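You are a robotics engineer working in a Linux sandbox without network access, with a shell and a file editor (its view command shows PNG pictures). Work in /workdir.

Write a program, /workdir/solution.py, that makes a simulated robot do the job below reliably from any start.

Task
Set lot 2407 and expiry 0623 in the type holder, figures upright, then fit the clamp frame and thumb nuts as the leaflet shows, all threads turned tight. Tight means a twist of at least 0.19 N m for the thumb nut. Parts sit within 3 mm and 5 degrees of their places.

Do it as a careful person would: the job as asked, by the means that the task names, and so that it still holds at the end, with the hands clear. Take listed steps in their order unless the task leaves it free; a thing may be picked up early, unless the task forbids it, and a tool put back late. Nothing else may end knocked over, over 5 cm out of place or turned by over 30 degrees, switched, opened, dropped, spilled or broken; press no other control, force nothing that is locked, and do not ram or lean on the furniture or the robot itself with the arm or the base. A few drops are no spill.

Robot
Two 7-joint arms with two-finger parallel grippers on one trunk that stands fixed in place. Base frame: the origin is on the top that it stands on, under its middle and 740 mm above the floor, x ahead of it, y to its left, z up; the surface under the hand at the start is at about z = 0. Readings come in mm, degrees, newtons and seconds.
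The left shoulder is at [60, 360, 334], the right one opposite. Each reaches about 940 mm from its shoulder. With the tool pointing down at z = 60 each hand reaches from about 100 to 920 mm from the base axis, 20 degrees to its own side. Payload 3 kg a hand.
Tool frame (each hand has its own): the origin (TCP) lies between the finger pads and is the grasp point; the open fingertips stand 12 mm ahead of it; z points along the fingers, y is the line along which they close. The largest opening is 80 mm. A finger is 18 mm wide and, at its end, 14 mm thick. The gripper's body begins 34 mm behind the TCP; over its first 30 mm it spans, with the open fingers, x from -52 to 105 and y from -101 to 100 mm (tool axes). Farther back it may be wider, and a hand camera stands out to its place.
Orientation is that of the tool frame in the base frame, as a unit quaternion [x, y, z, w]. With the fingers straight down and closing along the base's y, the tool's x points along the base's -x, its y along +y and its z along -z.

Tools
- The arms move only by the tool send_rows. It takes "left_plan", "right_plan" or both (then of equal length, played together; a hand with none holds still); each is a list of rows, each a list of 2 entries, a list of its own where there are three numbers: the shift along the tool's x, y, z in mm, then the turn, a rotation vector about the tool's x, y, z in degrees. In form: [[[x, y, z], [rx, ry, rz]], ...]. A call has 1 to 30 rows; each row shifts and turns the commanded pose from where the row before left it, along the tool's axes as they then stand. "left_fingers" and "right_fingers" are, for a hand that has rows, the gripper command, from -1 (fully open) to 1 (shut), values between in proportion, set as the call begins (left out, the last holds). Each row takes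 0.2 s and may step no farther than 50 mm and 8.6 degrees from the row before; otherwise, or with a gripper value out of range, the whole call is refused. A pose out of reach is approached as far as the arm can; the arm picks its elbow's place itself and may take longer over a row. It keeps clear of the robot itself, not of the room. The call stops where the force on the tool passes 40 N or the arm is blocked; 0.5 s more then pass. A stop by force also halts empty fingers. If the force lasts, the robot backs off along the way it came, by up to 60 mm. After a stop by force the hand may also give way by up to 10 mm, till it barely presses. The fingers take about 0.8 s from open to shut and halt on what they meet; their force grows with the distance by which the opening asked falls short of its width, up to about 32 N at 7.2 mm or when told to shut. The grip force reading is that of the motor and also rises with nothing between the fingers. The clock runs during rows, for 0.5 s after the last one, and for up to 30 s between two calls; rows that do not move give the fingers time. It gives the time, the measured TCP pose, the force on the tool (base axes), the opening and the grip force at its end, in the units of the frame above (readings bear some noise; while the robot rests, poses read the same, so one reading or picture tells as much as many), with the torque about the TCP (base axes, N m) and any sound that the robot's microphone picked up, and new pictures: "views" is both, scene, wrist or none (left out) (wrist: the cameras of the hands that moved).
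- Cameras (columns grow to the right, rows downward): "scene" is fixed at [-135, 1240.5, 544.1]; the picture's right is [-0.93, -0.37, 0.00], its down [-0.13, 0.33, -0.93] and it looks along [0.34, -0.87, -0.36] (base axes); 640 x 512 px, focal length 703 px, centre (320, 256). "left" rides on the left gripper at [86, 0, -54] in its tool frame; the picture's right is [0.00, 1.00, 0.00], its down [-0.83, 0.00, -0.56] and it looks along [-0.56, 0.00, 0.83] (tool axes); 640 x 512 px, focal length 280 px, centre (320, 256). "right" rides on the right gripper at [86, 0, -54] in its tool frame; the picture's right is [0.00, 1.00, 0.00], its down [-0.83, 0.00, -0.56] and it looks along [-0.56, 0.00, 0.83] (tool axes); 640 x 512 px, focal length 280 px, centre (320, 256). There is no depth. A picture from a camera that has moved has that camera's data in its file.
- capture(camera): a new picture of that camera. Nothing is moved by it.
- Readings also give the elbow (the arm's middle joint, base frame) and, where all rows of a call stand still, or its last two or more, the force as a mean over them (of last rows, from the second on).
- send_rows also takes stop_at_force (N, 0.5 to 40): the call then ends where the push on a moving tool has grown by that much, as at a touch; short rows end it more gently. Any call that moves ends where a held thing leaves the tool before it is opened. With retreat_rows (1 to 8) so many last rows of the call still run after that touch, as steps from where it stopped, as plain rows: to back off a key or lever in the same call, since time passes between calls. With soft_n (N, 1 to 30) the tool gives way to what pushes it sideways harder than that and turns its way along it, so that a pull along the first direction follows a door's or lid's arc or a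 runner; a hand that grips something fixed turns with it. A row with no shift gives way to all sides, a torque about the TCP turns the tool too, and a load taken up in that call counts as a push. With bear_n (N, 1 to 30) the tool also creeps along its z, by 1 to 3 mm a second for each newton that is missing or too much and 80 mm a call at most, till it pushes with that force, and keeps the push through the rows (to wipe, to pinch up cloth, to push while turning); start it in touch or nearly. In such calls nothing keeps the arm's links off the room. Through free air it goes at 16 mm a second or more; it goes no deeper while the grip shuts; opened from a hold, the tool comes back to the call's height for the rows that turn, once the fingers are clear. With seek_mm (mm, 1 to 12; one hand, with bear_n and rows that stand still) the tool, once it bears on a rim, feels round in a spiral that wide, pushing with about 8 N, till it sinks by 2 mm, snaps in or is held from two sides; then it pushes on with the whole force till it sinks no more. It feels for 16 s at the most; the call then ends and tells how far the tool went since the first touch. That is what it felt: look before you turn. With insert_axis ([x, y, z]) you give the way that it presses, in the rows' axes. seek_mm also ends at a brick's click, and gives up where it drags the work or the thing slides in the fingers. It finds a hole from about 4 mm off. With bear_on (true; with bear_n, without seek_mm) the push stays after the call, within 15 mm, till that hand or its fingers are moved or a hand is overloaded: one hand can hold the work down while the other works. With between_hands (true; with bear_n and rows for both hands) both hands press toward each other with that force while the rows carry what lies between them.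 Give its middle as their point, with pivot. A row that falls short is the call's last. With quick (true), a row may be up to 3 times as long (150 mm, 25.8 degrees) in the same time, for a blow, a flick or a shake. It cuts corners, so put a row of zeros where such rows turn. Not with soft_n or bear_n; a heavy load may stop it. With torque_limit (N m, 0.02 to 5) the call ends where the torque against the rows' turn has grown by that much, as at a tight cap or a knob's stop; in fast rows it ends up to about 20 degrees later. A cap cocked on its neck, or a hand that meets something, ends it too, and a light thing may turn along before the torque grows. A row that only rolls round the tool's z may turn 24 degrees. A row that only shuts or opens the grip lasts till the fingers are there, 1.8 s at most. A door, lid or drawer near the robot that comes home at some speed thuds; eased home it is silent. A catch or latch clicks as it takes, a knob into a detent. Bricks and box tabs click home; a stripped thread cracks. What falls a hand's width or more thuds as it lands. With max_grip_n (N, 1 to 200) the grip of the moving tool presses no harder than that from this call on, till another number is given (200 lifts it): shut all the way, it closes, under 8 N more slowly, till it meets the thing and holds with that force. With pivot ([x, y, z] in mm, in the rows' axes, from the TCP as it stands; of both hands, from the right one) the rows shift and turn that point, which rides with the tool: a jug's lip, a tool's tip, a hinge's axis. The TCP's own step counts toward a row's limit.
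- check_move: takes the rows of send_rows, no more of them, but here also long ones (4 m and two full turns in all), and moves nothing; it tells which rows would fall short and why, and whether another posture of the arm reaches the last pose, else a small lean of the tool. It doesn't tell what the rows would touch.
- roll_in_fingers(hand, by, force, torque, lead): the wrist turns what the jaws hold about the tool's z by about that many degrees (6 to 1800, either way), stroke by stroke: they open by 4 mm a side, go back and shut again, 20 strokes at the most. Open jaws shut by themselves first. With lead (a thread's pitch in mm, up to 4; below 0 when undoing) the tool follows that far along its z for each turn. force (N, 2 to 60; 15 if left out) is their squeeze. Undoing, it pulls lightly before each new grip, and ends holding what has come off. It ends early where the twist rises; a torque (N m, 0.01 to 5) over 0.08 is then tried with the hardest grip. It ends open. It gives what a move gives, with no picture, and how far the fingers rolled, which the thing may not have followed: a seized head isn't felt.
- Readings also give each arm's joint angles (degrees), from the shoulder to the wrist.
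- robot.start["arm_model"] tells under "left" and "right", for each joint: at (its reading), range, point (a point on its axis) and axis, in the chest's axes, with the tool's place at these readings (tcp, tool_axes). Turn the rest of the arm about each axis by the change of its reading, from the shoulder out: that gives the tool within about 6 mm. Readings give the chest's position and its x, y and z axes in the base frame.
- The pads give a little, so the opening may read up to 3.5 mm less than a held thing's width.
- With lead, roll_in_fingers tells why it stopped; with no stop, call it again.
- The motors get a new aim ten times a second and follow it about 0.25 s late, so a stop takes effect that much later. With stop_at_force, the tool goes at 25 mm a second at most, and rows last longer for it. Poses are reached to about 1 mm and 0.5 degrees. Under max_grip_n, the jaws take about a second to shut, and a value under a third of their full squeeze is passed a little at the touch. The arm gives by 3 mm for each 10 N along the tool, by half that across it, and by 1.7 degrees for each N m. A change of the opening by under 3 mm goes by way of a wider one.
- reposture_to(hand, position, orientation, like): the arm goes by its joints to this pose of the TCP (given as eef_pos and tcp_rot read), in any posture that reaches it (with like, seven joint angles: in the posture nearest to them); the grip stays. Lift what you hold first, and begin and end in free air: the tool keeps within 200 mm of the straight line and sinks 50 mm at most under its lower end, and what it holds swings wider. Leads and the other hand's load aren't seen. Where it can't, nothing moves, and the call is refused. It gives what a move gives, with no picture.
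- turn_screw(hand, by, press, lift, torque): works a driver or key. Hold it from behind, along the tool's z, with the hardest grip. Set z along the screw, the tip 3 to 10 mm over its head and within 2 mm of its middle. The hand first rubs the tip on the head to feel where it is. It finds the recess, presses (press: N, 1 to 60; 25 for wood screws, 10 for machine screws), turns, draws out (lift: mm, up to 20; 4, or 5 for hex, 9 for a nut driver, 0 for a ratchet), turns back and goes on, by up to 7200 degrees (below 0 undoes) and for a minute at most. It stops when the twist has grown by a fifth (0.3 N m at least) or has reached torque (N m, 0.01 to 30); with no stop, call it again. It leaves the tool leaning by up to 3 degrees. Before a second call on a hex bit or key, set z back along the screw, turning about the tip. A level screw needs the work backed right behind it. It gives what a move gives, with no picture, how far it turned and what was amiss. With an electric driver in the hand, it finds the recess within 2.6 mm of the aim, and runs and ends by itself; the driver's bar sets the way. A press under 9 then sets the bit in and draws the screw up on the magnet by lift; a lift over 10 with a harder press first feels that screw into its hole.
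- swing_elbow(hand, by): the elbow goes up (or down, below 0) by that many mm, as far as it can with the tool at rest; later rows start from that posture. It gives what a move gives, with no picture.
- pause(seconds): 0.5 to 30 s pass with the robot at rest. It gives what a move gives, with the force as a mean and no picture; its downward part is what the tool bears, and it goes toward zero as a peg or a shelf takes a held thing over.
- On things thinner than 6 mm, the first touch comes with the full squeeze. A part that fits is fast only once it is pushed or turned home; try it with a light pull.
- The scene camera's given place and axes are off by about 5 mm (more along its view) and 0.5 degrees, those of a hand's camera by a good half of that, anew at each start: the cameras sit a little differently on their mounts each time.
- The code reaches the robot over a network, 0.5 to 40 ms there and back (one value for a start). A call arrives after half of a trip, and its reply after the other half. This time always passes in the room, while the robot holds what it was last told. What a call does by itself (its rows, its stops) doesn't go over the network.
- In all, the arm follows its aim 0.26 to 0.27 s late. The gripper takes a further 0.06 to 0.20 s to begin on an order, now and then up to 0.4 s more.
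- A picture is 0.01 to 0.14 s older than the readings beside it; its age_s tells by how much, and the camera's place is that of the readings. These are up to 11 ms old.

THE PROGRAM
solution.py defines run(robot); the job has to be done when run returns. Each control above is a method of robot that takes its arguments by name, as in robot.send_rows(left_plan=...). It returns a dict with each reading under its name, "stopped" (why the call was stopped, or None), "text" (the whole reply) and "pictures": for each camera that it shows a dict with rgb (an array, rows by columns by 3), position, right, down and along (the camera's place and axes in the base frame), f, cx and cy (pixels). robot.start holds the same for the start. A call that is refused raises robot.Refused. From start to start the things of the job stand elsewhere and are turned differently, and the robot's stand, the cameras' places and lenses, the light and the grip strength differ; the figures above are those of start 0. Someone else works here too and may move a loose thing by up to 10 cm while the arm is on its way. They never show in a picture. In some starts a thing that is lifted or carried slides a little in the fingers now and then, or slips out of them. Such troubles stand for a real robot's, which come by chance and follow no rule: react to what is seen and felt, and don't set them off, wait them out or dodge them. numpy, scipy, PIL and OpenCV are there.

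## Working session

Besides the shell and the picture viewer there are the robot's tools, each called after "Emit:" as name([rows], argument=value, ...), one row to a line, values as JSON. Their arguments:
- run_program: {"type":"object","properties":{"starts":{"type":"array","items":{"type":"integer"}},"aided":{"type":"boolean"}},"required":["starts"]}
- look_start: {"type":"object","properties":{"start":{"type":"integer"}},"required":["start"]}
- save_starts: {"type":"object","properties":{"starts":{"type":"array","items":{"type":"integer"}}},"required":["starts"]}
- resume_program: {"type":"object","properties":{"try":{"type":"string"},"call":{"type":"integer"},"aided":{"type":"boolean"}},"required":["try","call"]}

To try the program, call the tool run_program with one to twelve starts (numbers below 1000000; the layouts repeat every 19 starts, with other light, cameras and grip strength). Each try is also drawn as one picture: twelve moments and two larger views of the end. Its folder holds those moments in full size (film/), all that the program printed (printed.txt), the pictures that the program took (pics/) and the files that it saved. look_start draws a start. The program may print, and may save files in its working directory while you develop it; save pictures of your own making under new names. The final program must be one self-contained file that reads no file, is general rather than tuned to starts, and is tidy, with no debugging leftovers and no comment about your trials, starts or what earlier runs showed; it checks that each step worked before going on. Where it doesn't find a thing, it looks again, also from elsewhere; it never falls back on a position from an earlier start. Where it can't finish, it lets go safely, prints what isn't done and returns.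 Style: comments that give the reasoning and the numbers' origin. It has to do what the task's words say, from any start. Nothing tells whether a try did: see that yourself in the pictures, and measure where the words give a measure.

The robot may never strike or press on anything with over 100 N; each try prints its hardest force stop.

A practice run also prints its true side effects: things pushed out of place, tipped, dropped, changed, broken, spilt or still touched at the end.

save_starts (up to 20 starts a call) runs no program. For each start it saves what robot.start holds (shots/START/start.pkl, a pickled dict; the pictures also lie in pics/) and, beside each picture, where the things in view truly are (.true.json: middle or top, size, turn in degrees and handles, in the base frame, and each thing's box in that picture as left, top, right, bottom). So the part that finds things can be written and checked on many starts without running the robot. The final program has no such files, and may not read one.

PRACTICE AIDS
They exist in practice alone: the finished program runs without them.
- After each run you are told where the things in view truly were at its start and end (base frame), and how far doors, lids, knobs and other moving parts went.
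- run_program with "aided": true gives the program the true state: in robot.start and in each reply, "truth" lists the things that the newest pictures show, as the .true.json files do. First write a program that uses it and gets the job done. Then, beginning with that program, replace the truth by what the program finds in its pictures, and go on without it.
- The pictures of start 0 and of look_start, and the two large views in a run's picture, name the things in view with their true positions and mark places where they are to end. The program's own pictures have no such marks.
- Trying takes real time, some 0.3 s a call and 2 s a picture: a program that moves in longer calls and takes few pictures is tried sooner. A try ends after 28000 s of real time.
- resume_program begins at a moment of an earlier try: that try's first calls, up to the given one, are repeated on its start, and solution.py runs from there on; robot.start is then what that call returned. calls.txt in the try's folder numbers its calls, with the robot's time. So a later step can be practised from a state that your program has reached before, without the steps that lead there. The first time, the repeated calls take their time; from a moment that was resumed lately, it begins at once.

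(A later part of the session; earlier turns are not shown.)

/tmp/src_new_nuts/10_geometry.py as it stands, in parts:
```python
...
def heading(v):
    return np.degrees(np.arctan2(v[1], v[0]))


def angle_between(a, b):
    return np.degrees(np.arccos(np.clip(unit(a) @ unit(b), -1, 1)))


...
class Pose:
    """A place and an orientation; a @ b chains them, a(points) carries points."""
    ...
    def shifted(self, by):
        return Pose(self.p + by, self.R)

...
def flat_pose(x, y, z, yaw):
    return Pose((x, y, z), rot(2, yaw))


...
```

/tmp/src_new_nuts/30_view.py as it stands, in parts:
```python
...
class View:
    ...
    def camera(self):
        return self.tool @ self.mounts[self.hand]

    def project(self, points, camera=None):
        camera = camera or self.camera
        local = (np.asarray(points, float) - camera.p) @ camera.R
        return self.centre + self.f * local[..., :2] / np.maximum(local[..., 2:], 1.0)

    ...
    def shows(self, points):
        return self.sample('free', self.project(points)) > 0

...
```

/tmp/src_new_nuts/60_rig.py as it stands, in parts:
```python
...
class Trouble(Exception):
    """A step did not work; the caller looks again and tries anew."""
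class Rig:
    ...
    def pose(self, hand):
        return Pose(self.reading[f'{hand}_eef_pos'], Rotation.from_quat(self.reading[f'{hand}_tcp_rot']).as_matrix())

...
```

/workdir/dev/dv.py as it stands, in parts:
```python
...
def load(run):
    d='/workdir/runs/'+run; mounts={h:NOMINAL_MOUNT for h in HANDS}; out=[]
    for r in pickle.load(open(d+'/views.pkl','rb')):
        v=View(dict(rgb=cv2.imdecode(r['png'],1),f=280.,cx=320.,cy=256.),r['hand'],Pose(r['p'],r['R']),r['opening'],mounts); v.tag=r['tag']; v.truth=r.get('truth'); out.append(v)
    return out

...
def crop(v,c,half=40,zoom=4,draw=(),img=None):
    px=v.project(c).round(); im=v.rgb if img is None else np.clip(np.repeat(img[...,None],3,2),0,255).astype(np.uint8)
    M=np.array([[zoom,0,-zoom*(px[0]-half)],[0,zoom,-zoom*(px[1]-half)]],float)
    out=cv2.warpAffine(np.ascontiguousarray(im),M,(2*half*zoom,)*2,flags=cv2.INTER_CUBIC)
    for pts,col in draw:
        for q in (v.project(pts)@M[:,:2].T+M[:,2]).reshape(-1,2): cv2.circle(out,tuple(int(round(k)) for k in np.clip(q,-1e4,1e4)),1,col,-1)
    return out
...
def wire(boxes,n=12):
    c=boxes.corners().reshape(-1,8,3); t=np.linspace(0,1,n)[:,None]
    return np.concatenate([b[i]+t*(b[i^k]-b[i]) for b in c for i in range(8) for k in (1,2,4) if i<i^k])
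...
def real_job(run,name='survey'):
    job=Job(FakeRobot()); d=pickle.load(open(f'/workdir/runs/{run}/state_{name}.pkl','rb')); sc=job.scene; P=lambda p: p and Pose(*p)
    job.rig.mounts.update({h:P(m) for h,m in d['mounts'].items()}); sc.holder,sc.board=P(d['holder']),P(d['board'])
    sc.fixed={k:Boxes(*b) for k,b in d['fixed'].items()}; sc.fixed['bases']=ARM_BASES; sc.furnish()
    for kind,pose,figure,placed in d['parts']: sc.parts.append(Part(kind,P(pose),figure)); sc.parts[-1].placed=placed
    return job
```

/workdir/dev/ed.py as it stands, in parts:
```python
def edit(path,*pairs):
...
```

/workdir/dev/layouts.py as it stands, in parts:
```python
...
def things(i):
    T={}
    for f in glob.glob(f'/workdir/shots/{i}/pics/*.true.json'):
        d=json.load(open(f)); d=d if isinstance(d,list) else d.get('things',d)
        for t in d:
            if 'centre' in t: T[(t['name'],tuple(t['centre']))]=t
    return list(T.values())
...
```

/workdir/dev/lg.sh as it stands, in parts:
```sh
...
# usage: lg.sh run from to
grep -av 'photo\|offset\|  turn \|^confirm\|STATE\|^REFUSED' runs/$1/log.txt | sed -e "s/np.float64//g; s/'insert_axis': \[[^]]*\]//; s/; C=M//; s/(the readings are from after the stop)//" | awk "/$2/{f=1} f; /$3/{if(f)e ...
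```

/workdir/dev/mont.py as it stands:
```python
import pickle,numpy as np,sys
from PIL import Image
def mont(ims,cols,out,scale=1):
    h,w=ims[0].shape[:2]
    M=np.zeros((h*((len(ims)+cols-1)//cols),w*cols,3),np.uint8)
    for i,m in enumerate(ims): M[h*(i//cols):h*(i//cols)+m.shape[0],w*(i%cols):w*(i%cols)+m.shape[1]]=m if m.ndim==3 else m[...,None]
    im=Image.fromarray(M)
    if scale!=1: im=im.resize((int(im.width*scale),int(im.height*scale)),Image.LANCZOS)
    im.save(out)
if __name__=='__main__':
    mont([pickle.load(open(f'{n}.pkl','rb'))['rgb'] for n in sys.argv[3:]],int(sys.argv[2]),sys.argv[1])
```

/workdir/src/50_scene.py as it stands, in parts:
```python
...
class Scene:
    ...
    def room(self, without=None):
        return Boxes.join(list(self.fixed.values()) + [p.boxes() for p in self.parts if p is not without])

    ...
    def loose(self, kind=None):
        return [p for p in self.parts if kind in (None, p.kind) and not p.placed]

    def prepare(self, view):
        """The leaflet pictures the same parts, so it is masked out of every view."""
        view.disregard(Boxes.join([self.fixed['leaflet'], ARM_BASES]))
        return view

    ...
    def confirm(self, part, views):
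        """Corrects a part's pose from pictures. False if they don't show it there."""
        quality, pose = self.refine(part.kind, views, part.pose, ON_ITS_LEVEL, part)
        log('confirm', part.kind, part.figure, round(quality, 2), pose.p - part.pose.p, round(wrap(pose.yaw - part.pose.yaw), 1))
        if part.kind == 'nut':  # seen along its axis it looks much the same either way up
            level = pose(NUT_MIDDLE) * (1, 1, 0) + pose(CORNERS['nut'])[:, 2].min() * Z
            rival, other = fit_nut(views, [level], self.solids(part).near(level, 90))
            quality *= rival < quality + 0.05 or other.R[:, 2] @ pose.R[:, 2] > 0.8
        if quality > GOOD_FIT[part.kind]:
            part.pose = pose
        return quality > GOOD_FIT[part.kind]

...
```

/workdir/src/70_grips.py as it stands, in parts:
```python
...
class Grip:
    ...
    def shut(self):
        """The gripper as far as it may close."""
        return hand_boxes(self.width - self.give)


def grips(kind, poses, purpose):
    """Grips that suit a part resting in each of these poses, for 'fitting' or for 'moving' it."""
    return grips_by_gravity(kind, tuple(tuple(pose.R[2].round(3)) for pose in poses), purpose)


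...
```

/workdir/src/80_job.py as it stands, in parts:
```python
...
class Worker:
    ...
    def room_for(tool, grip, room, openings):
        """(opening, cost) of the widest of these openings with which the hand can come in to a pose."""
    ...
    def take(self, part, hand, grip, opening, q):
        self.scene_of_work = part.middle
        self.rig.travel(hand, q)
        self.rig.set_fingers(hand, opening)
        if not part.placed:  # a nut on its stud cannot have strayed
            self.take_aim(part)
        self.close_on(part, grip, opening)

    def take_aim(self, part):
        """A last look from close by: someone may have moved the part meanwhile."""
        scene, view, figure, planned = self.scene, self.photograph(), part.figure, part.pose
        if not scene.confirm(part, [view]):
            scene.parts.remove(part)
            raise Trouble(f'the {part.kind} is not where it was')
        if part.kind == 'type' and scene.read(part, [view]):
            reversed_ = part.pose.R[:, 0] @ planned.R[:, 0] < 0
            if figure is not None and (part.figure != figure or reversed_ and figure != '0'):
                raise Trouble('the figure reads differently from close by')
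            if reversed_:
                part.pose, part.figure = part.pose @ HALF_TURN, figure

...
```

```bash
cd /workdir && grep -a -v "photo\|STATE\|fit plans\|turn \|confirm [nf]" runs/042_start73/log.txt | sed -e 's/LOOSE frame.*nut None [^;]*; type/LOOSE type/' -e 's/np.float64//g' | cut -c1-190 | head -130
```

```text
== figure 6 in pocket 6
confirm type 3 0.93 [-0.2  -0.07  0.  ] 0.1
confirm type 2 0.84 [-0.23 -0.2   0.  ] -3.1
== figure 6 in pocket 6
move plan type 6 [262.15 -84.45  35.92] [ 0.83 -0.01  0.56] None
move plan type 6 [262.15 -84.45  35.92] [ 0.83 -0.01  0.56] ((10.6), 'right', 34, 'ROUGH', array([355., -15.,   0.]), [0, 0], 56)
confirm type 6 0.85 [1.04 0.26 0.  ] 0.8
gripped 30.5 28.1 [ 0.26 -0.57  0.82]
   drawn None [-0.02 -0.15 18.88]
in hand type 0.86 0.86 2 [-0.18 -0.06 -0.11] [ 0.01  0.   -0.  ] 30.5
#288 t705.5 send_rows {'stop_at_force': 3} p [355.6 -15.1  24.9] F [-1.8  0.3 -1. ] T [ 0.01 -0.02 -0.03] gap 30.5 | stopped in row 9 (right hand): the force on the tool changed by as much a
confirm type 6 0.36 [ 1.63 -0.38  0.  ] -0.8
TROUBLE the type is not as it was put down
confirm type 3 0.89 [ 0.27 -0.02  0.  ] -1.3
confirm type 6 0.39 [ 2.36 -0.47  0.  ] 0.5
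LOOSE type None [87. 40. 10.] [-0.8  0.5 -0.2];
== figure 6 in pocket 6
move plan type None [346.72  -9.91  10.45] [-0.84  0.5  -0.21] ((1.1), 'right', 14, '', array([355., -15.,   0.]), [3, 3], 102)
confirm type None 0.93 [-0.54  0.33  0.  ] -0.2
gripped 13.6 28.1 [-0.42 -0.15  0.44]
in hand type 0.86 0.86 2 [ 0.51  0.08 -0.26] [-0.  0. -0.] 13.6
#309 t747.6 send_rows {'stop_at_force': 3} p [356.5 -13.7  13.8] F [ 0.8 -0.8  0.6] T [0.04 0.02 0.02] gap 13.6 | stopped in row 8 (right hand): the force on the tool changed by as much as w
confirm type None 0.94 [-0.53 -0.06  0.  ] -0.0
== figure 6 in pocket 6
move plan type None [354.47 -15.07  10.45] [ 0.85  0.49 -0.21] ((4.1), 'right', 14, '', array([355., -15.,   0.]), [32, 50], 20)
confirm type None 0.93 [-0.56 -0.26  0.  ] -0.0
gripped 13.8 27.8 [-0.13  0.54 -0.68]
in hand type 0.75 0.94 152 [-3.64  0.1   5.08] [ 0.   12.19  0.  ] 13.8
confirm type None 0.39 [-1.42 -1.26  0.  ] 0.3
TROUBLE the type is not as it was put down
confirm type 3 0.89 [0.11 0.04 0.  ] -1.0
confirm type None 0.53 [-0.12  2.26  0.  ] -0.8
LOOSE type 6 [99. 43. 13.] [0. 0. 1.];
== figure 6 in pocket 6
confirm type 6 0.94 [0.14 0.08 0.  ] -0.7
gripped 15.7 28.6 [ 0.05  0.15 -0.2 ]
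FAULT over type [ -0. -33.  91.]
TROUBLE the type has slipped
LOOSE type None [ -0. -39.  39.] [ 0.  -0.9  0.4];
== figure 6 in pocket 6
move plan type None [259.79 -88.73  39.14] [ 0.   -0.93  0.37] ((3.5), 'left', 16, '', array([355., -15.,   0.]), [39, 30], 0)
confirm type None 0.19 [ 0.8 -0.4  0. ] 2.2
TROUBLE the type is not where it was
   suspect 0.62 [ 478. -264.   13.] 90
   suspect 0.39 [225.   1.  13.] 90
   suspect 0.39 [ 285. -256.   33.] 50
   suspect 0.36 [ 335. -376.   26.] 50
   suspect 0.32 [228. -88.  13.] 90
   close look 0.63 (array([ 471., -256.,   12.]), 0)
LOOSE type None [ -0. -38.  39.] [ 0.  -0.9  0.4]; nut None [ 211. -206.   12.] [0. 0. 1.];
== figure 6 in pocket 6
move plan type None [259.79 -87.91  38.84] [ 0.   -0.94  0.35] ((3.6), 'left', 16, '', array([355., -15.,   0.]), [39, 30], 0)
confirm type None 0.18 [0.78 0.39 0.  ] 0.5
TROUBLE the type is not where it was
LOOSE type None [ -1. -37.  39.] [ 0.  -0.9  0.4];
== figure 6 in pocket 6
move plan type None [259.4  -87.22  39.38] [ 0.   -0.93  0.35] ((3.7), 'left', 16, '', array([355., -15.,   0.]), [39, 30], 0)
confirm type None 0.16 [0.76 0.05 0.  ] 2.6
TROUBLE the type is not where it was
   suspect 0.61 [ 478. -264.   13.] 90
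   suspect 0.36 [227.   1.  13.] 90
   suspect 0.35 [ 314. -299.   26.] 77
   suspect 0.35 [ 263. -264.   26.] 90
   suspect 0.34 [ 336. -377.   26.] 50
   suspect 0.34 [225.  86.   6.] 180
   suspect 0.33 [229. -88.  13.] 90
   suspect 0.32 [ 279. -259.   33.] 50
   close look 0.63 (array([ 471., -256.,   12.]), 0)
LOOSE type None [ -0. -38.  39.] [ 0.  -0.9  0.3]; nut None [ 211. -206.   12.] [0. 0. 1.];
== figure 6 in pocket 6
move plan type None [259.85 -87.93  39.3 ] [ 0.01 -0.94  0.35] ((3.9), 'left', 16, '', array([355., -15.,   0.]), [5, 55], 10)
confirm type None 0.88 [ 0.09 -0.77  0.  ] -0.2
gripped 15.5 28.3 [-0.24 -0.06  0.26]
   drawn None [-0.65  0.46 19.96]
in hand type 0.79 0.91 152 [-1.9  -0.    3.38] [-0.   13.06  0.  ] 15.5
#402 t1055.6 send_rows {'stop_at_force': 3} p [353.5 -18.   28.7] F [-0.5 -0.2 -0.2] T [ 0.05  0.   -0.01] gap 15.5 | stopped in row 10 (left hand): the force on the tool changed by as much 
confirm type 6 0.45 [-0.71 -0.86  0.  ] -0.7
TROUBLE the type is not as it was put down
confirm type 3 0.86 [-0.32 -0.02  0.  ] 1.7
confirm type 6 0.55 [ 0.39 -0.12  0.  ] -1.5
LOOSE type 6 [98. 39. 13.] [0. 0. 1.];
== figure 6 in pocket 6
confirm type 6 0.95 [-0.19 -0.15  0.  ] -0.0
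gripped 15.5 27.8 [0.4 0.3 0.4]
FAULT skew type [ -9. -32.  93.]
TROUBLE the type has slipped
LOOSE type None [ 11. -32.  39.] [-1.  -0.2 -0.2];
== figure 6 in pocket 6
move plan type None [270.65 -82.14  39.4 ] [-0.95 -0.22 -0.21] None
move plan type None [270.65 -82.14  39.4 ] [-0.95 -0.22 -0.21] ((7.9), 'left', 26, 'ROUGH', array([355., -15.,   0.]), [0, 0], 102)
confirm type None 0.77 [-0.12 -0.15  0.  ] -1.1
gripped 13.8 27.5 [-0.49 -3.19 -1.  ]
#435 t1126.7 send_rows {'soft_n': 2, 'stop_at_force': 15} p [276.1 -87.7  48.3] F [-1.4  2.5 -0.8] T [0.02 0.02 0.19] gap 13.8 | stopped in row 7 (left hand): the force on the tool changed b
   drawn stopped in row 7 (left hand): the force on the tool changed by as much as was asked; the commanded pose now lies on the row's line, as far along as the tool got [-0.1 -1.1  0.9]
TROUBLE the type is stuck
confirm type None 0.5 [ 2.64 -3.78  0.  ] -7.8
LOOSE type 6 [  4. -34.  37.] [ 0.7 -0.   0.7];
== figure 6 in pocket 6
move plan type 6 [264.14 -84.3   36.67] [ 0.71 -0.02  0.7 ] None
move plan type 6 [264.14 -84.3   36.67] [ 0.71 -0.02  0.7 ] ((10.1), 'left', 33, 'ROUGH', array([355., -15.,   0.]), [0, 0], 45)
confirm type 6 0.93 [-0.24 -0.58  0.  ] 1.5
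gripped 29.4 27.9 [0.66 0.16 0.17]
#449 t1159.5 send_rows {'soft_n': 2, 'stop_at_force': 15} p [265.  -84.8  55. ] F [ 0.   2.3 18.5] T [ 0.07  0.17 -0.16] gap 18.1 | stopped in row 3 (left hand): the force on the tool change
   drawn stopped in row 3 (left hand): the force on the tool changed by as much as was asked; the commanded pose now lies on the row's line, as far along as the tool got [ 1.94 -0.14  7.83]
TROUBLE the type is stuck
confirm type 6 0.63 [ 0.79 -0.37  0.  ] -1.4
LOOSE type 6 [ -0. -35.  33.] [0. 0. 1.];
== figure 6 in pocket 6
sits type 6 0.97 [0.03 0.04 0.76] [-0.    0.01  0.01] 0.8
== figure 2 in pocket 7
move plan type 2 [230.6  268.73  13.  ] [0. 0. 1.] ((1.7), 'right', 14, '', array([250., 180.,   0.]), [0, 0], 0)
confirm type 2 0.92 [-0.08  0.12  0.  ] 1.3
gripped 13.8 28.0 [-0.24  0.08 -0.6 ]
in hand type 0.91 0.91 2 [-0.68  0.01  0.54] [ 0.  0. -0.] 13.8
#472 t1208.2 send_rows {'stop_at_force': 3} p [251.2 179.2  18.8] F [ 1.7 -0.6  0.1] T [-0.01  0.02  0.  ] gap 13.8 | stopped in row 9 (right hand): the force on the tool changed by as much 
confirm type 2 0.92 [ 0.94 -0.6   0.  ] -0.0
== figure 2 in pocket 7
confirm type 2 0.92 [-0.08 -0.01  0.  ] 0.3
gripped 15.4 27.7 [-0.14  0.93  0.  ]
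FAULT over type [ -0. -54.  89.]
TROUBLE the type has slipped
LOOSE type 2 [  4. -54.  44.] [-0.   0.5  0.9];
== figure 2 in pocket 7
move plan type 2 [ 263.58 -104.38   43.64] [-0.04  0.47  0.88] None
move plan type 2 [ 263.58 -104.38   43.64] [-0.04  0.47  0.88] ((5.3), 'left', 22, 'ROUGH', array([ 355., -180.,    0.]), [0, 0], 28)
confirm type 2 0.87 [-0.27 -0.19  0.  ] -1.3
gripped 13.6 27.7 [-0.11  0.07 -0.26]
   drawn None [ 0.01 -0.26 19.56]
in hand type 0.8 0.8 152 [-1.19 -0.01 -0.54] [-0. -0.  0.] 13.6
#505 t1279.7 send_rows {'stop_at_force': 3} p [ 354.3 -179.3   18.1] F [0.1 0.6 0.5] T [-0.01  0.   -0.02] gap 13.6 | stopped in row 10 (left hand): the force on the tool changed by as much 
```

```bash
cd /workdir && grep -a -B8 -m2 "suspect 0.6[12] \[ 478" runs/042_start73/log.txt | cut -c1-160; cat > /tmp/t5.py <<'E'
import sys; sys.path.insert(0,'/workdir/dev')
from dv import *
job=real_job('042_start73','before4'); sc=job.scene; V=load('042_start73')
for v in V: v.mounts=job.rig.mounts
d=pickle.load(open(f'/workdir/runs/042_start73/state_before4.pkl','rb'))
views=[sc.prepare(v) for v in V if d['n']<int(v.tag)<d['n']+9][:2]
c=vec(471,-256,12)
for v in views: print(v.tag,norm(v.camera.p-c),angle_between(v.camera.p-c,Z),v.project(c),v.shows(c))
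E
python /tmp/t5.py
```

```text
#355 photo 27 left t863.5
confirm type None 0.19 [ 0.8 -0.4  0. ] 2.2
TROUBLE the type is not where it was
#355 STATE before4 t863.5
#358 photo 28 left t870.6
#360 photo 29 left t874.7
confirm nut None 0.58 [-0.02  0.04  0.  ] -0.0
confirm nut None 0.56 [ 0.5  -0.43  0.  ] -0.0
   suspect 0.62 [ 478. -264.   13.] 90
--
#377 photo 35 left t956.7
confirm type None 0.16 [0.76 0.05 0.  ] 2.6
TROUBLE the type is not where it was
#377 STATE before6 t956.7
#380 photo 36 left t964.1
#382 photo 37 left t968.3
confirm nut None 0.57 [ 0.29 -0.18  0.  ] -0.0
confirm nut None 0.55 [ 0.67 -0.21  0.  ] -0.0
   suspect 0.61 [ 478. -264.   13.] 90
358 367.6987060752971 47.29013653790618 [619.6  210.72] True
360 393.9519476553217 57.89417906352386 [167.73 415.61] False
```

```bash
cd /workdir && python - <<'E'
import sys; sys.path.insert(0,'dev')
from ed import edit
edit('50_scene.py',("""        if part.kind == 'nut':  # seen along its axis it looks much the same either way up
""","""        if part.kind == 'nut' and min(norm(view.camera.p - pose.p) for view in views) < 260:
            # It looks much the same either way up; from close by the other ways can be ruled out.
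"""))
edit('80_job.py',("""        if not part.placed:  # a nut on its stud cannot have strayed
            self.take_aim(part)
""","""        if not part.placed:  # a nut on its stud cannot have strayed
            self.take_aim(part, grip)
"""),("""    def take_aim(self, part):
""","""    def take_aim(self, part, grip):
"""),("""            scene.parts.remove(part)
            raise Trouble(f'the {part.kind} is not where it was')
""","""            scene.parts.remove(part)
            self.missed.append(planned @ grip.tool)  # it may only be hidden from this side
            raise Trouble(f'the {part.kind} is not where it was')
"""))
E
./build.sh full
```

```text
(no output)
```

Emit:
run_program(starts=[82,90,78,86,87,93], aided=true)

```text
start 82: the program ran to its end; ended at 1181 s after 531 calls; force stops 0; side effects: none; picture: runs/043_start82/film.png
truly, at the start (base frame, mm): figure four type middle [329.0, 176.0, 14.0], turned -134.0 degrees; figure zero type middle [394.0, -270.0, 14.0], turned -35.0 degrees; figure seven type middle [329.0, -325.0, 14.0], turned 113.0 degrees; figure zero type middle [305.0, -189.0, 14.0], turned 8.0 degrees; figure six type middle [267.0, -60.0, 7.0], turned -33.0 degrees; figure three type middle [263.0, -157.0, 14.0], turned -39.0 degrees; blue clamp frame middle [283.0, -498.0, 18.0], turned -71.0 degrees; thumb nut middle [128.0, -258.0, 9.0], turned -4.0 degrees; thumb nut middle [284.0, -250.0, 9.0], turned -102.0 degrees; code leaflet middle [545.0, -175.0, 133.0], turned -91.0 degrees; figure one type middle [364.0, -5.0, 22.0], turned -85.0 degrees; figure eight type middle [322.0, -105.0, 22.0], turned -85.0 degrees; type board middle [340.0, -23.0, 7.0], turned -85.0 degrees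; frame rest middle [283.0, -498.0, 7.0], turned -71.0 degrees; figure five type middle [314.0, -9.0, 22.0], turned -85.0 degrees; magnifying glass middle [585.0, -700.0, 9.0], turned -70.0 degrees
truly, at the end (base frame, mm): figure two type middle [210.0, -127.0, 34.0], turned -90.0 degrees; figure four type middle [210.0, -147.0, 34.0], turned -90.0 degrees; figure zero type middle [210.0, -216.0, 34.0], turned -90.0 degrees; figure seven type middle [210.0, -184.0, 34.0], turned -90.0 degrees; figure zero type middle [210.0, -166.0, 34.0], turned -90.0 degrees; figure six type middle [210.0, -235.0, 34.0], turned -90.0 degrees; figure two type middle [210.0, -254.0, 34.0], turned -90.0 degrees; figure three type middle [210.0, -272.0, 34.0], turned -90.0 degrees; blue clamp frame middle [210.0, -200.0, 36.0], turned 90.0 degrees; thumb nut middle [210.0, -82.0, 49.0], turned -89.0 degrees; thumb nut middle [210.0, -318.0, 49.0], turned -100.0 degrees
figure 4 in pocket 2: the type is not where it was
undone []

start 90: the program ran to its end; ended at 751 s after 359 calls; force stops 0; side effects: none; picture: runs/043_start90/film.png
truly, at the start (base frame, mm): figure two type middle [410.0, -111.0, 14.0], turned 15.0 degrees; figure four type middle [348.0, 27.0, 14.0], turned -87.0 degrees; figure zero type middle [471.0, 310.0, 14.0], turned 119.0 degrees; figure seven type middle [550.0, 205.0, 14.0], turned -67.0 degrees; figure zero type middle [266.0, 229.0, 14.0], turned 30.0 degrees; figure six type middle [396.0, -24.0, 14.0], turned 179.0 degrees; figure two type middle [173.0, 64.0, 14.0], turned -9.0 degrees; figure three type middle [453.0, 45.0, 14.0], turned 164.0 degrees; blue clamp frame middle [422.0, -296.0, 18.0],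 turned -90.0 degrees; thumb nut middle [257.0, -301.0, 9.0], turned 106.0 degrees; thumb nut middle [347.0, -245.0, 9.0], turned 163.0 degrees; figure one type middle [390.0, 241.0, 22.0], turned -90.0 degrees; code leaflet middle [590.0, -93.0, 133.0], turned -93.0 degrees; type board middle [365.0, 225.0, 7.0], turned -90.0 degrees; figure five type middle [340.0, 241.0, 22.0], turned -90.0 degrees; figure eight type middle [340.0, 145.0, 22.0], turned -90.0 degrees
truly, at the end (base frame, mm): figure two type middle [260.0, 23.0, 34.0], turned -90.0 degrees; figure four type middle [260.0, 4.0, 34.0], turned -90.0 degrees; figure zero type middle [260.0, -15.0, 34.0], turned 90.0 degrees; figure seven type middle [260.0, -35.0, 34.0], turned -90.0 degrees; figure zero type middle [260.0, -65.0, 34.0], turned 90.0 degrees; figure six type middle [260.0, -85.0, 34.0], turned -90.0 degrees; figure two type middle [260.0, -104.0, 34.0], turned -90.0 degrees; figure three type middle [260.0, -123.0, 34.0], turned -90.0 degrees; blue clamp frame middle [422.0, -296.0, 18.0], turned -90.0 degrees; thumb nut middle [257.0, -301.0, 9.0], turned 106.0 degrees; thumb nut middle [296.0, -390.0, 9.0], turned 11.0 degrees
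figure 2 in pocket 7: the fingers did not close on the type as they should
the clamp frame: there is no way to take hold of the frame
the clamp frame: there is no way to take hold of the frame
the clamp frame: there is no way to take hold of the frame
the clamp frame: there is no way to take hold of the frame
the clamp frame: there is no way to take hold of the frame
the clamp frame: there is no way to take hold of the frame
the clamp frame: there is no way to take hold of the frame
the clamp frame: there is no way to take hold of the frame
the clamp frame: there is no way to take hold of the frame
the clamp frame: there is no way to take hold of the frame
the clamp frame: there is no way to take hold of the frame
the clamp frame: there is no way to take hold of the frame
the clamp frame: there is no way to take hold of the frame
the clamp frame: there is no way to take hold of the frame
the clamp frame: there is no way to take hold of the frame
the clamp frame: there is no way to take hold of the frame
the clamp frame: there is no way to take hold of the frame
the clamp frame: there is no way to take hold of the frame
undone ['the clamp frame', 'the thumb nut at the LOT end', 'the thumb nut at the EXP end']

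start 78: the program ran to its end; ended at 1324 s after 573 calls; force stops 0; side effects: none; picture: runs/043_start78/film.png
truly, at the start (base frame, mm): figure two type middle [312.0, 81.0, 7.0], turned -7.0 degrees; figure four type middle [98.0, 175.0, 14.0], turned 151.0 degrees; figure zero type middle [461.0, -28.0, 14.0], turned -112.0 degrees; figure seven type middle [366.0, -12.0, 14.0], turned -101.0 degrees; figure zero type middle [188.0, 274.0, 14.0], turned -94.0 degrees; figure six type middle [251.0, 360.0, 14.0], turned 168.0 degrees; figure two type middle [410.0, 76.0, 14.0], turned -51.0 degrees; figure three type middle [170.0, 143.0, 14.0], turned 42.0 degrees; blue clamp frame middle [436.0, -322.0, 18.0], turned -106.0 degrees; thumb nut middle [399.0, -116.0, 9.0], turned 126.0 degrees; thumb nut middle [314.0, -317.0, 9.0], turned 145.0 degrees; frame rest middle [436.0, -322.0, 7.0], turned -106.0 degrees; code leaflet middle [616.0, -72.0, 133.0], turned -90.0 degrees; figure one type middle [390.0, 241.0, 22.0], turned -90.0 degrees; magnifying glass middle [635.0, -550.0, 9.0], turned -70.0 degrees; figure eight type middle [340.0, 145.0, 22.0], turned -90.0 degrees
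truly, at the end (base frame, mm): figure two type middle [260.0, -104.0, 34.0], turned -90.0 degrees; figure four type middle [260.0, 4.0, 34.0], turned -90.0 degrees; figure zero type middle [260.0, -16.0, 34.0], turned -91.0 degrees; figure seven type middle [260.0, -34.0, 34.0], turned -90.0 degrees; figure zero type middle [260.0, -66.0, 34.0], turned -90.0 degrees; figure six type middle [260.0, -85.0, 34.0], turned -90.0 degrees; figure two type middle [260.0, 22.0, 34.0], turned -90.0 degrees; figure three type middle [260.0, -123.0, 34.0], turned -90.0 degrees; blue clamp frame middle [261.0, -50.0, 36.0], turned -90.0 degrees; thumb nut middle [260.0, 68.0, 49.0], turned -55.0 degrees; thumb nut middle [260.0, -168.0, 49.0], turned -158.0 degrees
figure 4 in pocket 2: stopped (right hand): the held thing left the tool; the commanded pose is now the measured one
figure 4 in pocket 2: the type is not as it was put down
figure 4 in pocket 2: stopped in row 7 (left hand): the held thing left the tool; the commanded pose is now the measured one
figure 4 in pocket 2: the type has slipped
figure 4 in pocket 2: stopped (left hand): the held thing left the tool; the commanded pose is now the measured one
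figure 4 in pocket 2: stopped in row 6 (left hand): the held thing left the tool; the commanded pose is now the measured one
undone []

start 86: the program ran to its end; ended at 1163 s after 522 calls; force stops 0; side effects: none; picture: runs/043_start86/film.png
truly, at the start (base frame, mm): figure two type middle [199.0, 208.0, 14.0], turned 46.0 degrees; figure four type middle [363.0, 7.0, 14.0], turned -150.0 degrees; figure zero type middle [307.0, 30.0, 7.0], turned 25.0 degrees; figure seven type middle [452.0, 36.0, 14.0], turned 54.0 degrees; figure zero type middle [362.0, 81.0, 14.0], turned -177.0 degrees; figure six type middle [187.0, -35.0, 7.0], turned 100.0 degrees; figure two type middle [329.0, 360.0, 14.0], turned -167.0 degrees; figure three type middle [481.0, 236.0, 14.0], turned -98.0 degrees; blue clamp frame middle [347.0, -353.0, 18.0], turned -117.0 degrees; thumb nut middle [385.0, -132.0, 9.0], turned 129.0 degrees; code leaflet middle [594.0, -79.0, 133.0], turned -92.0 degrees; type brush middle [635.0, 470.0, 17.0], turned -100.0 degrees; figure one type middle [390.0, 241.0, 22.0], turned -90.0 degrees; type board middle [365.0, 225.0, 7.0], turned -90.0 degrees; figure five type middle [340.0, 241.0, 22.0], turned -90.0 degrees; figure eight type middle [340.0, 145.0, 22.0], turned -90.0 degrees
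truly, at the end (base frame, mm): figure two type middle [260.0, -104.0, 34.0], turned -90.0 degrees; figure four type middle [260.0, 3.0, 34.0], turned -90.0 degrees; figure zero type middle [260.0, -66.0, 34.0], turned 90.0 degrees; figure seven type middle [260.0, -35.0, 34.0], turned -90.0 degrees; figure zero type middle [260.0, -16.0, 34.0], turned -90.0 degrees; figure six type middle [260.0, -85.0, 34.0], turned -90.0 degrees; figure two type middle [260.0, 22.0, 34.0], turned -90.0 degrees; figure three type middle [260.0, -123.0, 34.0], turned -90.0 degrees; blue clamp frame middle [260.0, -51.0, 36.0], turned -90.0 degrees; thumb nut middle [260.0, -168.0, 49.0], turned 103.0 degrees; thumb nut middle [260.0, 68.0, 49.0], turned 93.0 degrees
figure 6 in pocket 6: stopped (left hand): the held thing left the tool; the commanded pose is now the measured one
figure 6 in pocket 6: stopped in row 4 (left hand): the held thing left the tool; the commanded pose is now the measured one
the thumb nut at the LOT end: stopped in row 7 (left hand): the held thing left the tool; the commanded pose is now the measured one
undone []

start 87: the program ran to its end; ended at 903 s after 368 calls; force stops 0; side effects: none; picture: runs/043_start87/film.png
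truly, at the start (base frame, mm): figure two type middle [190.0, 146.0, 7.0], turned -38.0 degrees; figure four type middle [185.0, 317.0, 14.0], turned -175.0 degrees; figure zero type middle [377.0, 289.0, 14.0], turned -17.0 degrees; figure seven type middle [406.0, 168.0, 14.0], turned -110.0 degrees; figure zero type middle [452.0, 152.0, 14.0], turned 15.0 degrees; figure six type middle [268.0, 469.0, 14.0], turned -60.0 degrees; figure two type middle [365.0, 113.0, 14.0], turned -80.0 degrees; figure three type middle [166.0, 230.0, 14.0], turned 88.0 degrees; blue clamp frame middle [353.0, -49.0, 18.0], turned -119.0 degrees; thumb nut middle [97.0, -2.0, 9.0], turned -174.0 degrees; code leaflet middle [599.0, 272.0, 133.0], turned -94.0 degrees; figure one type middle [390.0, 441.0, 22.0], turned -90.0 degrees; figure eight type middle [340.0, 345.0, 22.0], turned -90.0 degrees; frame rest middle [353.0, -49.0, 7.0], turned -119.0 degrees; type board middle [365.0, 425.0, 7.0], turned -90.0 degrees; figure five type middle [340.0, 441.0, 22.0], turned -90.0 degrees
truly, at the end (base frame, mm): figure two type middle [260.0, 96.0, 34.0], turned -90.0 degrees; figure four type middle [260.0, 204.0, 34.0], turned -90.0 degrees; figure zero type middle [260.0, 184.0, 34.0], turned 90.0 degrees; figure seven type middle [260.0, 166.0, 34.0], turned -90.0 degrees; figure zero type middle [260.0, 134.0, 34.0], turned -90.0 degrees; figure six type middle [260.0, 115.0, 34.0], turned -90.0 degrees; figure two type middle [260.0, 223.0, 34.0], turned -90.0 degrees; figure three type middle [260.0, 77.0, 34.0], turned -90.0 degrees; blue clamp frame middle [260.0, 151.0, 36.0], turned -90.0 degrees; thumb nut middle [260.0, 268.0, 49.0], turned -149.0 degrees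; thumb nut middle [260.0, 32.0, 49.0], turned 124.0 degrees
undone []

start 93: the program ran to its end; ended at 945 s after 389 calls; force stops 0; side effects: none; picture: runs/043_start93/film.png
truly, at the start (base frame, mm): figure two type middle [350.0, -55.0, 14.0], turned 91.0 degrees; figure four type middle [190.0, 105.0, 7.0], turned 141.0 degrees; figure zero type middle [371.0, 9.0, 14.0], turned 106.0 degrees; figure seven type middle [538.0, 294.0, 14.0], turned -160.0 degrees; figure zero type middle [193.0, 250.0, 14.0], turned -21.0 degrees; figure six type middle [388.0, -32.0, 14.0], turned -153.0 degrees; figure two type middle [195.0, 190.0, 14.0], turned 72.0 degrees; figure three type middle [323.0, 46.0, 14.0], turned 152.0 degrees; blue clamp frame middle [396.0, -291.0, 18.0], turned -106.0 degrees; thumb nut middle [130.0, -118.0, 9.0], turned -6.0 degrees; thumb nut middle [404.0, -83.0, 9.0], turned -23.0 degrees; type brush middle [635.0, 470.0, 17.0], turned -100.0 degrees; code leaflet middle [607.0, -56.0, 133.0], turned -90.0 degrees; figure one type middle [390.0, 241.0, 22.0], turned -90.0 degrees; frame rest middle [396.0, -291.0, 7.0], turned -106.0 degrees; type board middle [365.0, 225.0, 7.0], turned -90.0 degrees
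truly, at the end (base frame, mm): figure two type middle [260.0, 23.0, 34.0], turned -90.0 degrees; figure four type middle [260.0, 4.0, 34.0], turned -90.0 degrees; figure zero type middle [260.0, -16.0, 34.0], turned 90.0 degrees; figure seven type middle [260.0, -35.0, 34.0], turned -90.0 degrees; figure zero type middle [260.0, -65.0, 34.0], turned -90.0 degrees; figure six type middle [260.0, -85.0, 34.0], turned -90.0 degrees; figure two type middle [260.0, -104.0, 34.0], turned -90.0 degrees; figure three type middle [260.0, -123.0, 34.0], turned -90.0 degrees; blue clamp frame middle [260.0, -51.0, 36.0], turned -90.0 degrees; thumb nut middle [260.0, -168.0, 49.0], turned -33.0 degrees; thumb nut middle [260.0, 68.0, 49.0], turned -53.0 degrees
figure 4 in pocket 2: the type is not where it was
undone []
```

```bash
cd /workdir; grep -a -v "photo\|confirm" runs/043_start90/log.txt | sed -e 's/np.float64//g' | awk '/== the clamp frame/{f=1} f' | cut -c1-220 | head -40; grep -a -A14 PARTS runs/043_start90/log.txt | cut -c1-150; grep -a "SHUN\|REFUSED\|TROUBLE" runs/043_start90/log.txt | cut -c1-200 | head
```

```text
== the clamp frame
#191 STATE frame t420.9
fit plans
move plan frame None [ 422.9  -296.17   18.  ] [0. 0. 1.] None
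move plan frame None [ 422.9  -296.17   18.  ] [0. 0. 1.] None
move plan nut None [ 347.03 -245.57   12.  ] [0. 0. 1.] ((1.4), 'left', 26, '', array([ 325., -345.,    0.]), [0, 0], 0)
gripped 25.9 36.3 [-0.9  -0.37 -0.8 ]
in hand nut 0.57 0.57 2 [-0.36 -0.04 -0.09] [ 0. -0. -0.] 25.9
#203 t454.8 send_rows {'stop_at_force': 3} p [ 324.7 -345.5   16.4] F [-0.3  0.8 -0.5] T [-0.02  0.    0.01] gap 25.9 | stopped in row 10 (left hand): the force on the tool changed by as much as was asked; the commanded 
== the clamp frame
fit plans
move plan frame None [ 422.9  -296.17   18.  ] [0. 0. 1.] None
move plan frame None [ 422.9  -296.17   18.  ] [0. 0. 1.] None
move plan nut None [ 324.78 -345.36   12.  ] [0. 0. 1.] ((1.0), 'left', 26, '', array([ 295., -390.,    0.]), [0, 0], 0)
gripped 25.5 36.2 [-0.33  0.09 -1.2 ]
in hand nut 0.51 0.51 2 [ 0.51 -0.08 -0.13] [-0.   -0.01 -0.  ] 25.5
#218 t481.1 send_rows {'stop_at_force': 3} p [ 294.9 -390.1   16.6] F [-0.8  0.4  0. ] T [-0.01  0.02  0.02] gap 25.5 | stopped in row 9 (left hand): the force on the tool changed by as much as was asked; the commanded p
== the clamp frame
fit plans
move plan frame None [ 422.9  -296.17   18.  ] [0. 0. 1.] None
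move plan frame None [ 422.9  -296.17   18.  ] [0. 0. 1.] None
TROUBLE there is no way to take hold of the frame
#221 STATE before2 t485.1
LOOSE frame None [ 423. -296.   18.] [0. 0. 1.]; nut None [ 258. -300.   12.] [0. 0. 1.]; nut None [ 296. -390.   12.] [0. 0. 1.];
== the clamp frame
fit plans
move plan frame None [ 422.67 -296.5    18.  ] [0. 0. 1.] None
move plan frame None [ 422.67 -296.5    18.  ] [0. 0. 1.] None
TROUBLE there is no way to take hold of the frame
#227 STATE before3 t496.5
LOOSE frame None [ 423. -296.   18.] [0. 0. 1.]; nut None [ 257. -300.   12.] [0. 0. 1.]; nut None [ 296. -389.   12.] [0. 0. 1.];
== the clamp frame
fit plans
move plan frame None [ 422.64 -296.36   18.  ] [0. 0. 1.] None
move plan frame None [ 422.64 -296.36   18.  ] [0. 0. 1.] None
TROUBLE there is no way to take hold of the frame
#232 STATE before4 t511.5
LOOSE frame None [ 423. -296.   18.] [0. 0. 1.]; nut None [ 257. -300.   12.] [0. 0. 1.]; nut None [ 296. -389.   12.] [0. 0. 1.];
== the clamp frame
fit plans
PARTS [259.93 -50.14   0.  ] -0.022263107500842726 
  type 8 [340.24 144.78  21.  ] [0. 0. 1.] 
  type 5 [340.15 241.1   21.  ] [0. 0. 1.] 
  type 1 [390.4 240.6  21. ] [0. 0. 1.] 
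  frame None [ 422.9  -296.17   18.  ] [0. 0. 1.] 
  type 6 [396.25 -23.52  13.  ] [0. 0. 1.] 
  type 2 [ 409.82 -111.31   13.  ] [0. 0. 1.] 
  type 0 [266.46 229.17  13.  ] [0. 0. 1.] 
  type 2 [172.7   64.33  13.  ] [0. 0. 1.] 
  type 4 [347.88  27.21  13.  ] [0. 0. 1.] 
  type 3 [453.61  45.05  13.  ] [0. 0. 1.] 
  type 7 [550.38 204.34  13.  ] [0. 0. 1.] 
  type 0 [471.19 309.28  13.  ] [0. 0. 1.] 
  nut None [ 347.03 -245.57   12.  ] [0. 0. 1.] 
  nut None [ 257.71 -300.28   12.  ] [0. 0. 1.]
REFUSED reposture_to [ -8.  36.  70. 145. -67.  41. -93.] [-35.  53.  82. 163. -85.  53. -67.] reposture_to was refused: it found no way there; nothing moved
REFUSED reposture_to [-21.  43.  75. 154. -75.  45. -80.] [-35.  53.  82. 163. -85.  53. -67.] reposture_to was refused: it found no way there; nothing moved
TROUBLE the fingers did not close on the type as they should
TROUBLE there is no way to take hold of the frame
TROUBLE there is no way to take hold of the frame
TROUBLE there is no way to take hold of the frame
TROUBLE there is no way to take hold of the frame
TROUBLE there is no way to take hold of the frame
TROUBLE there is no way to take hold of the frame
TROUBLE there is no way to take hold of the frame
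```

```bash
cd /workdir && cat > /tmp/t6.py <<'E'
import sys; sys.path.insert(0,'/workdir/dev')
from dv import *
job=real_job('043_start90','before2'); sc=job.scene
p=sc.loose('frame')[0]; print(p.pose.p,p.pose.yaw,{k:(b.c[0].round(),) for k,b in sc.fixed.items()})
seat=sc.holder.shifted(BLOCK_TOP*Z)
for g in grips('frame',[p.pose,seat],'fitting'):
    tool=p.pose@g.tool
    print(tool.p,tool.R[:,2],{k:round(g.shut.gap(tool.p[None],tool.R[None],b)[0],1) for k,b in sc.fixed.items()},job.room_for(tool,g,sc.room(p),(16,10,6)))
E
python /tmp/t6.py; ls runs/043_start90/film
```

```text
[ 422.9  -296.17   14.  ] -0.18572027470230137 {'table': (array([350.,   0., -25.]),), 'wall': (array([807.,   0., 450.]),), 'bases': (array([  60., -360.,   22.]),), 'leaflet': (array([614., -90.,  69.]),), 'holder': (array([252., -50.,   4.]),), 'corners': (array([735., 665.,  20.]),), 'board': (array([366., 226.,   6.]),), 'rest': (array([ 423., -296.,    2.]),)}
[ 422.9  -296.17   27.5 ] [ 0.  0. -1.] {'table': np.float64(15.5), 'wall': np.float64(40.0), 'bases': np.float64(40.0), 'leaflet': np.float64(-5.6), 'holder': np.float64(40.0), 'corners': np.float64(40.0), 'board': np.float64(40.0), 'rest': np.float64(10.5)} None
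[ 422.9  -296.17   27.5 ] [ 0.  0. -1.] {'table': np.float64(15.5), 'wall': np.float64(40.0), 'bases': np.float64(40.0), 'leaflet': np.float64(-5.6), 'holder': np.float64(40.0), 'corners': np.float64(40.0), 'board': np.float64(40.0), 'rest': np.float64(10.5)} None
[ 422.9  -297.94   29.9 ] [ 0.    0.26 -0.97] {'table': np.float64(16.0), 'wall': np.float64(40.0), 'bases': np.float64(40.0), 'leaflet': np.float64(-4.1), 'holder': np.float64(40.0), 'corners': np.float64(40.0), 'board': np.float64(40.0), 'rest': np.float64(11.0)} None
[ 422.9  -296.39   29.9 ] [-0.   -0.26 -0.97] {'table': np.float64(16.0), 'wall': np.float64(40.0), 'bases': np.float64(40.0), 'leaflet': np.float64(-7.6), 'holder': np.float64(40.0), 'corners': np.float64(40.0), 'board': np.float64(40.0), 'rest': np.float64(11.0)} None
[ 422.9  -296.39   29.9 ] [-0.   -0.26 -0.97] {'table': np.float64(16.0), 'wall': np.float64(40.0), 'bases': np.float64(40.0), 'leaflet': np.float64(-7.6), 'holder': np.float64(40.0), 'corners': np.float64(40.0), 'board': np.float64(40.0), 'rest': np.float64(11.0)} None
[ 422.9  -297.94   29.9 ] [ 0.    0.26 -0.97] {'table': np.float64(16.0), 'wall': np.float64(40.0), 'bases': np.float64(40.0), 'leaflet': np.float64(-4.1), 'holder': np.float64(40.0), 'corners': np.float64(40.0), 'board': np.float64(40.0), 'rest': np.float64(11.0)} None
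00_0s.png
01_23s.png
02_59s.png
03_125s.png
04_156s.png
05_197s.png
06_246s.png
07_307s.png
08_386s.png
09_507s.png
10_626s.png
11_751s.png
```

```bash
cd /workdir && cat > /tmp/t7.py <<'E'
import sys; sys.path.insert(0,'/workdir/dev')
from dv import *
import layouts
for f in sorted(glob.glob('/workdir/runs/0[2-9]*/state_survey.pkl')):
    run=f.split('/')[3]; s=int(run.split('start')[1]); d=pickle.load(open(f,'rb')); c,R,h=d['fixed']['leaflet']
    t=[t for t in layouts.things(s%19) if t['name']=='code leaflet'][0]
    P=flat_pose(*t['centre'][:2],0,t['yaw']+90)@Pose((-68,0,0)); B=LEAFLET.at(P)
    print(run,s%19,(c[0]-B.c[0]).round(),round(heading(R[0][:,1])-90-P.yaw,1),end=' | ')
job=real_job('043_start90'); V=load('043_start90')
for v in V: v.mounts=job.rig.mounts
c=vec(510,-200,20)
ims=[crop(v,c,150,1,[(wire(job.scene.fixed['leaflet'],60),(255,0,0))]) for v in V[:14] if v.shows(c)][:4]
cv2.imwrite('/tmp/a.png',cv2.cvtColor(np.hstack(ims),cv2.COLOR_RGB2BGR))
E
python /tmp/t7.py
```

```text
022_start22 3 [-27.   1.   0.] 0.0 | 022_start25 6 [-27.  -0.   0.] 1.0 | 022_start29 10 [-26.   3.   0.] 0.0 | 022_start30 11 [-25.   1.   0.] 0.0 | 022_start31 12 [-26.  -2.   0.] 0.0 | 022_start34 15 [-24.  -5.   0.] -1.0 | 022_start36 17 [-23.   2.   0.] 0.0 | 022_start37 18 [-24.  -4.   0.] 0.0 | 023_start38 0 [-20.  15.   0.] 0.0 | 023_start44 6 [-23.  -0.   0.] 1.0 | 023_start48 10 [-26.   3.   0.] 0.0 | 023_start49 11 [-23.   7.   0.] 0.0 | 023_start50 12 [-26.   2.   0.] 0.0 | 023_start51 13 [-23.   3.   0.] 0.0 | 023_start53 15 [-26.  -1.   0.] 1.0 | 023_start55 17 [-27.  -2.   0.] 0.0 | 025_start57 0 [-26.  13.   0.] 0.0 | 025_start58 1 [-28.   1.   0.] 0.0 | 025_start59 2 [-24.   2.   0.] 0.0 | 025_start60 3 [-27.  -3.   0.] 0.0 | 025_start63 6 [-23.  -0.   0.] 1.0 |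 025_start69 12 [-26.   6.   0.] 0.0 | 026_start57 0 [-26.  13.   0.] 0.0 | 026_start59 2 [-24.   2.   0.] 0.0 | 026_start61 4 [-28.  -3.   0.] -1.0 | 026_start62 5 [-22.   3.   0.] -1.0 | 026_start63 6 [-23.  -0.   0.] 1.0 | 026_start69 12 [-26.   6.   0.] 0.0 | 031_start64 7 [-23.  -5.   0.] -1.0 | 031_start65 8 [-26.   1.   0.] 0.0 | 031_start66 9 [-25.   3.   0.] 0.0 | 031_start70 13 [-25.   1.   0.] 0.0 | 031_start71 14 [-26.   6.   0.] 1.0 | 031_start73 16 [-25.  -6.   0.] -1.0 | 031_start75 18 [-24.  -2.   0.] 0.0 | 043_start78 2 [-24.   2.   0.] 0.0 | 043_start82 6 [-25.  -0.   0.] 1.0 | 043_start86 10 [-24.   3.   0.] 0.0 | 043_start87 11 [-29.   7.   0.] 0.0 | 043_start90 14 [-26.   6.   0.] 1.0 | 043_start93 17 [-25.   0.   0.] 0.0 | 
```

View /tmp/a.png

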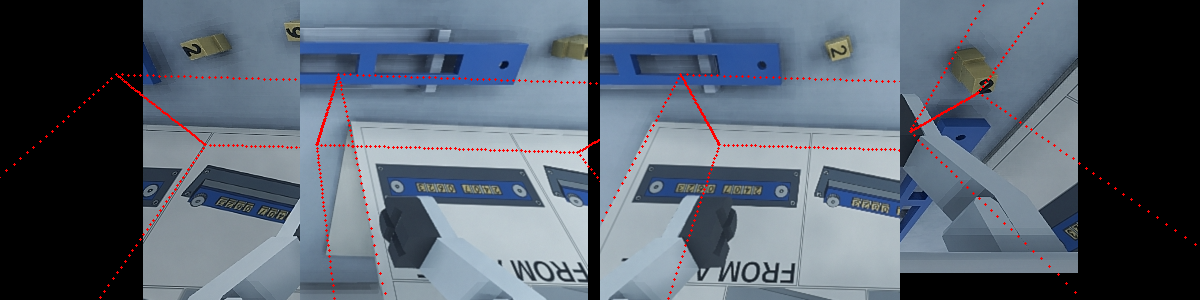

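```bash
cd /workdir && cat > /tmp/t8.py <<'E'
import sys; sys.path.insert(0,'/workdir/dev')
from dv import *
import layouts
print([t for t in layouts.things(14) if t['name']=='code leaflet'])
job=real_job('043_start90'); V=load('043_start90')
for v in V: v.mounts=job.rig.mounts
b=job.scene.fixed['leaflet']; P=Pose(b.c[0],b.R[0])@Pose((-74,0,-115)); print(P.p,P.R)
t=np.linspace(0,1,60)[:,None]
C=[vec(0,-210,0),vec(0,210,0),vec(0,210,297),vec(0,-210,297)]
pts=P(np.concatenate([a+t*(b-a) for a,b in zip(C,C[1:]+C[:1])]))
ims=[]
for v in V[:9]:
    im=v.rgb.copy()
    for q in v.project(pts[(pts-v.camera.p)@v.camera.R[:,2]>5]): cv2.circle(im,tuple(int(k) for k in np.clip(q.round(),-1e4,1e4)),1,(255,0,0),-1)
    ims.append((v.shows(pts).mean(),im))
ims=[i for _,i in sorted(ims,key=lambda x:-x[0])][:4]
cv2.imwrite('/tmp/a.png',cv2.cvtColor(np.vstack([np.hstack(ims[:2]),np.hstack(ims[2:])]),cv2.COLOR_RGB2BGR))
E
python /tmp/t8.py
```

```text
[{'name': 'code leaflet', 'centre': [590.0, -93.0, 133.0], 'size': [420.0, 193.0, 265.0], 'yaw': -93.0, 'tilt': 0, 'foot_top_z': [0.0, 265.0], 'box': [0, 121, 276, 378]}]
[496. -86.   0.] [[ 0.89  0.03  0.45]
 [-0.03  1.   -0.02]
 [-0.45  0.    0.89]]
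```

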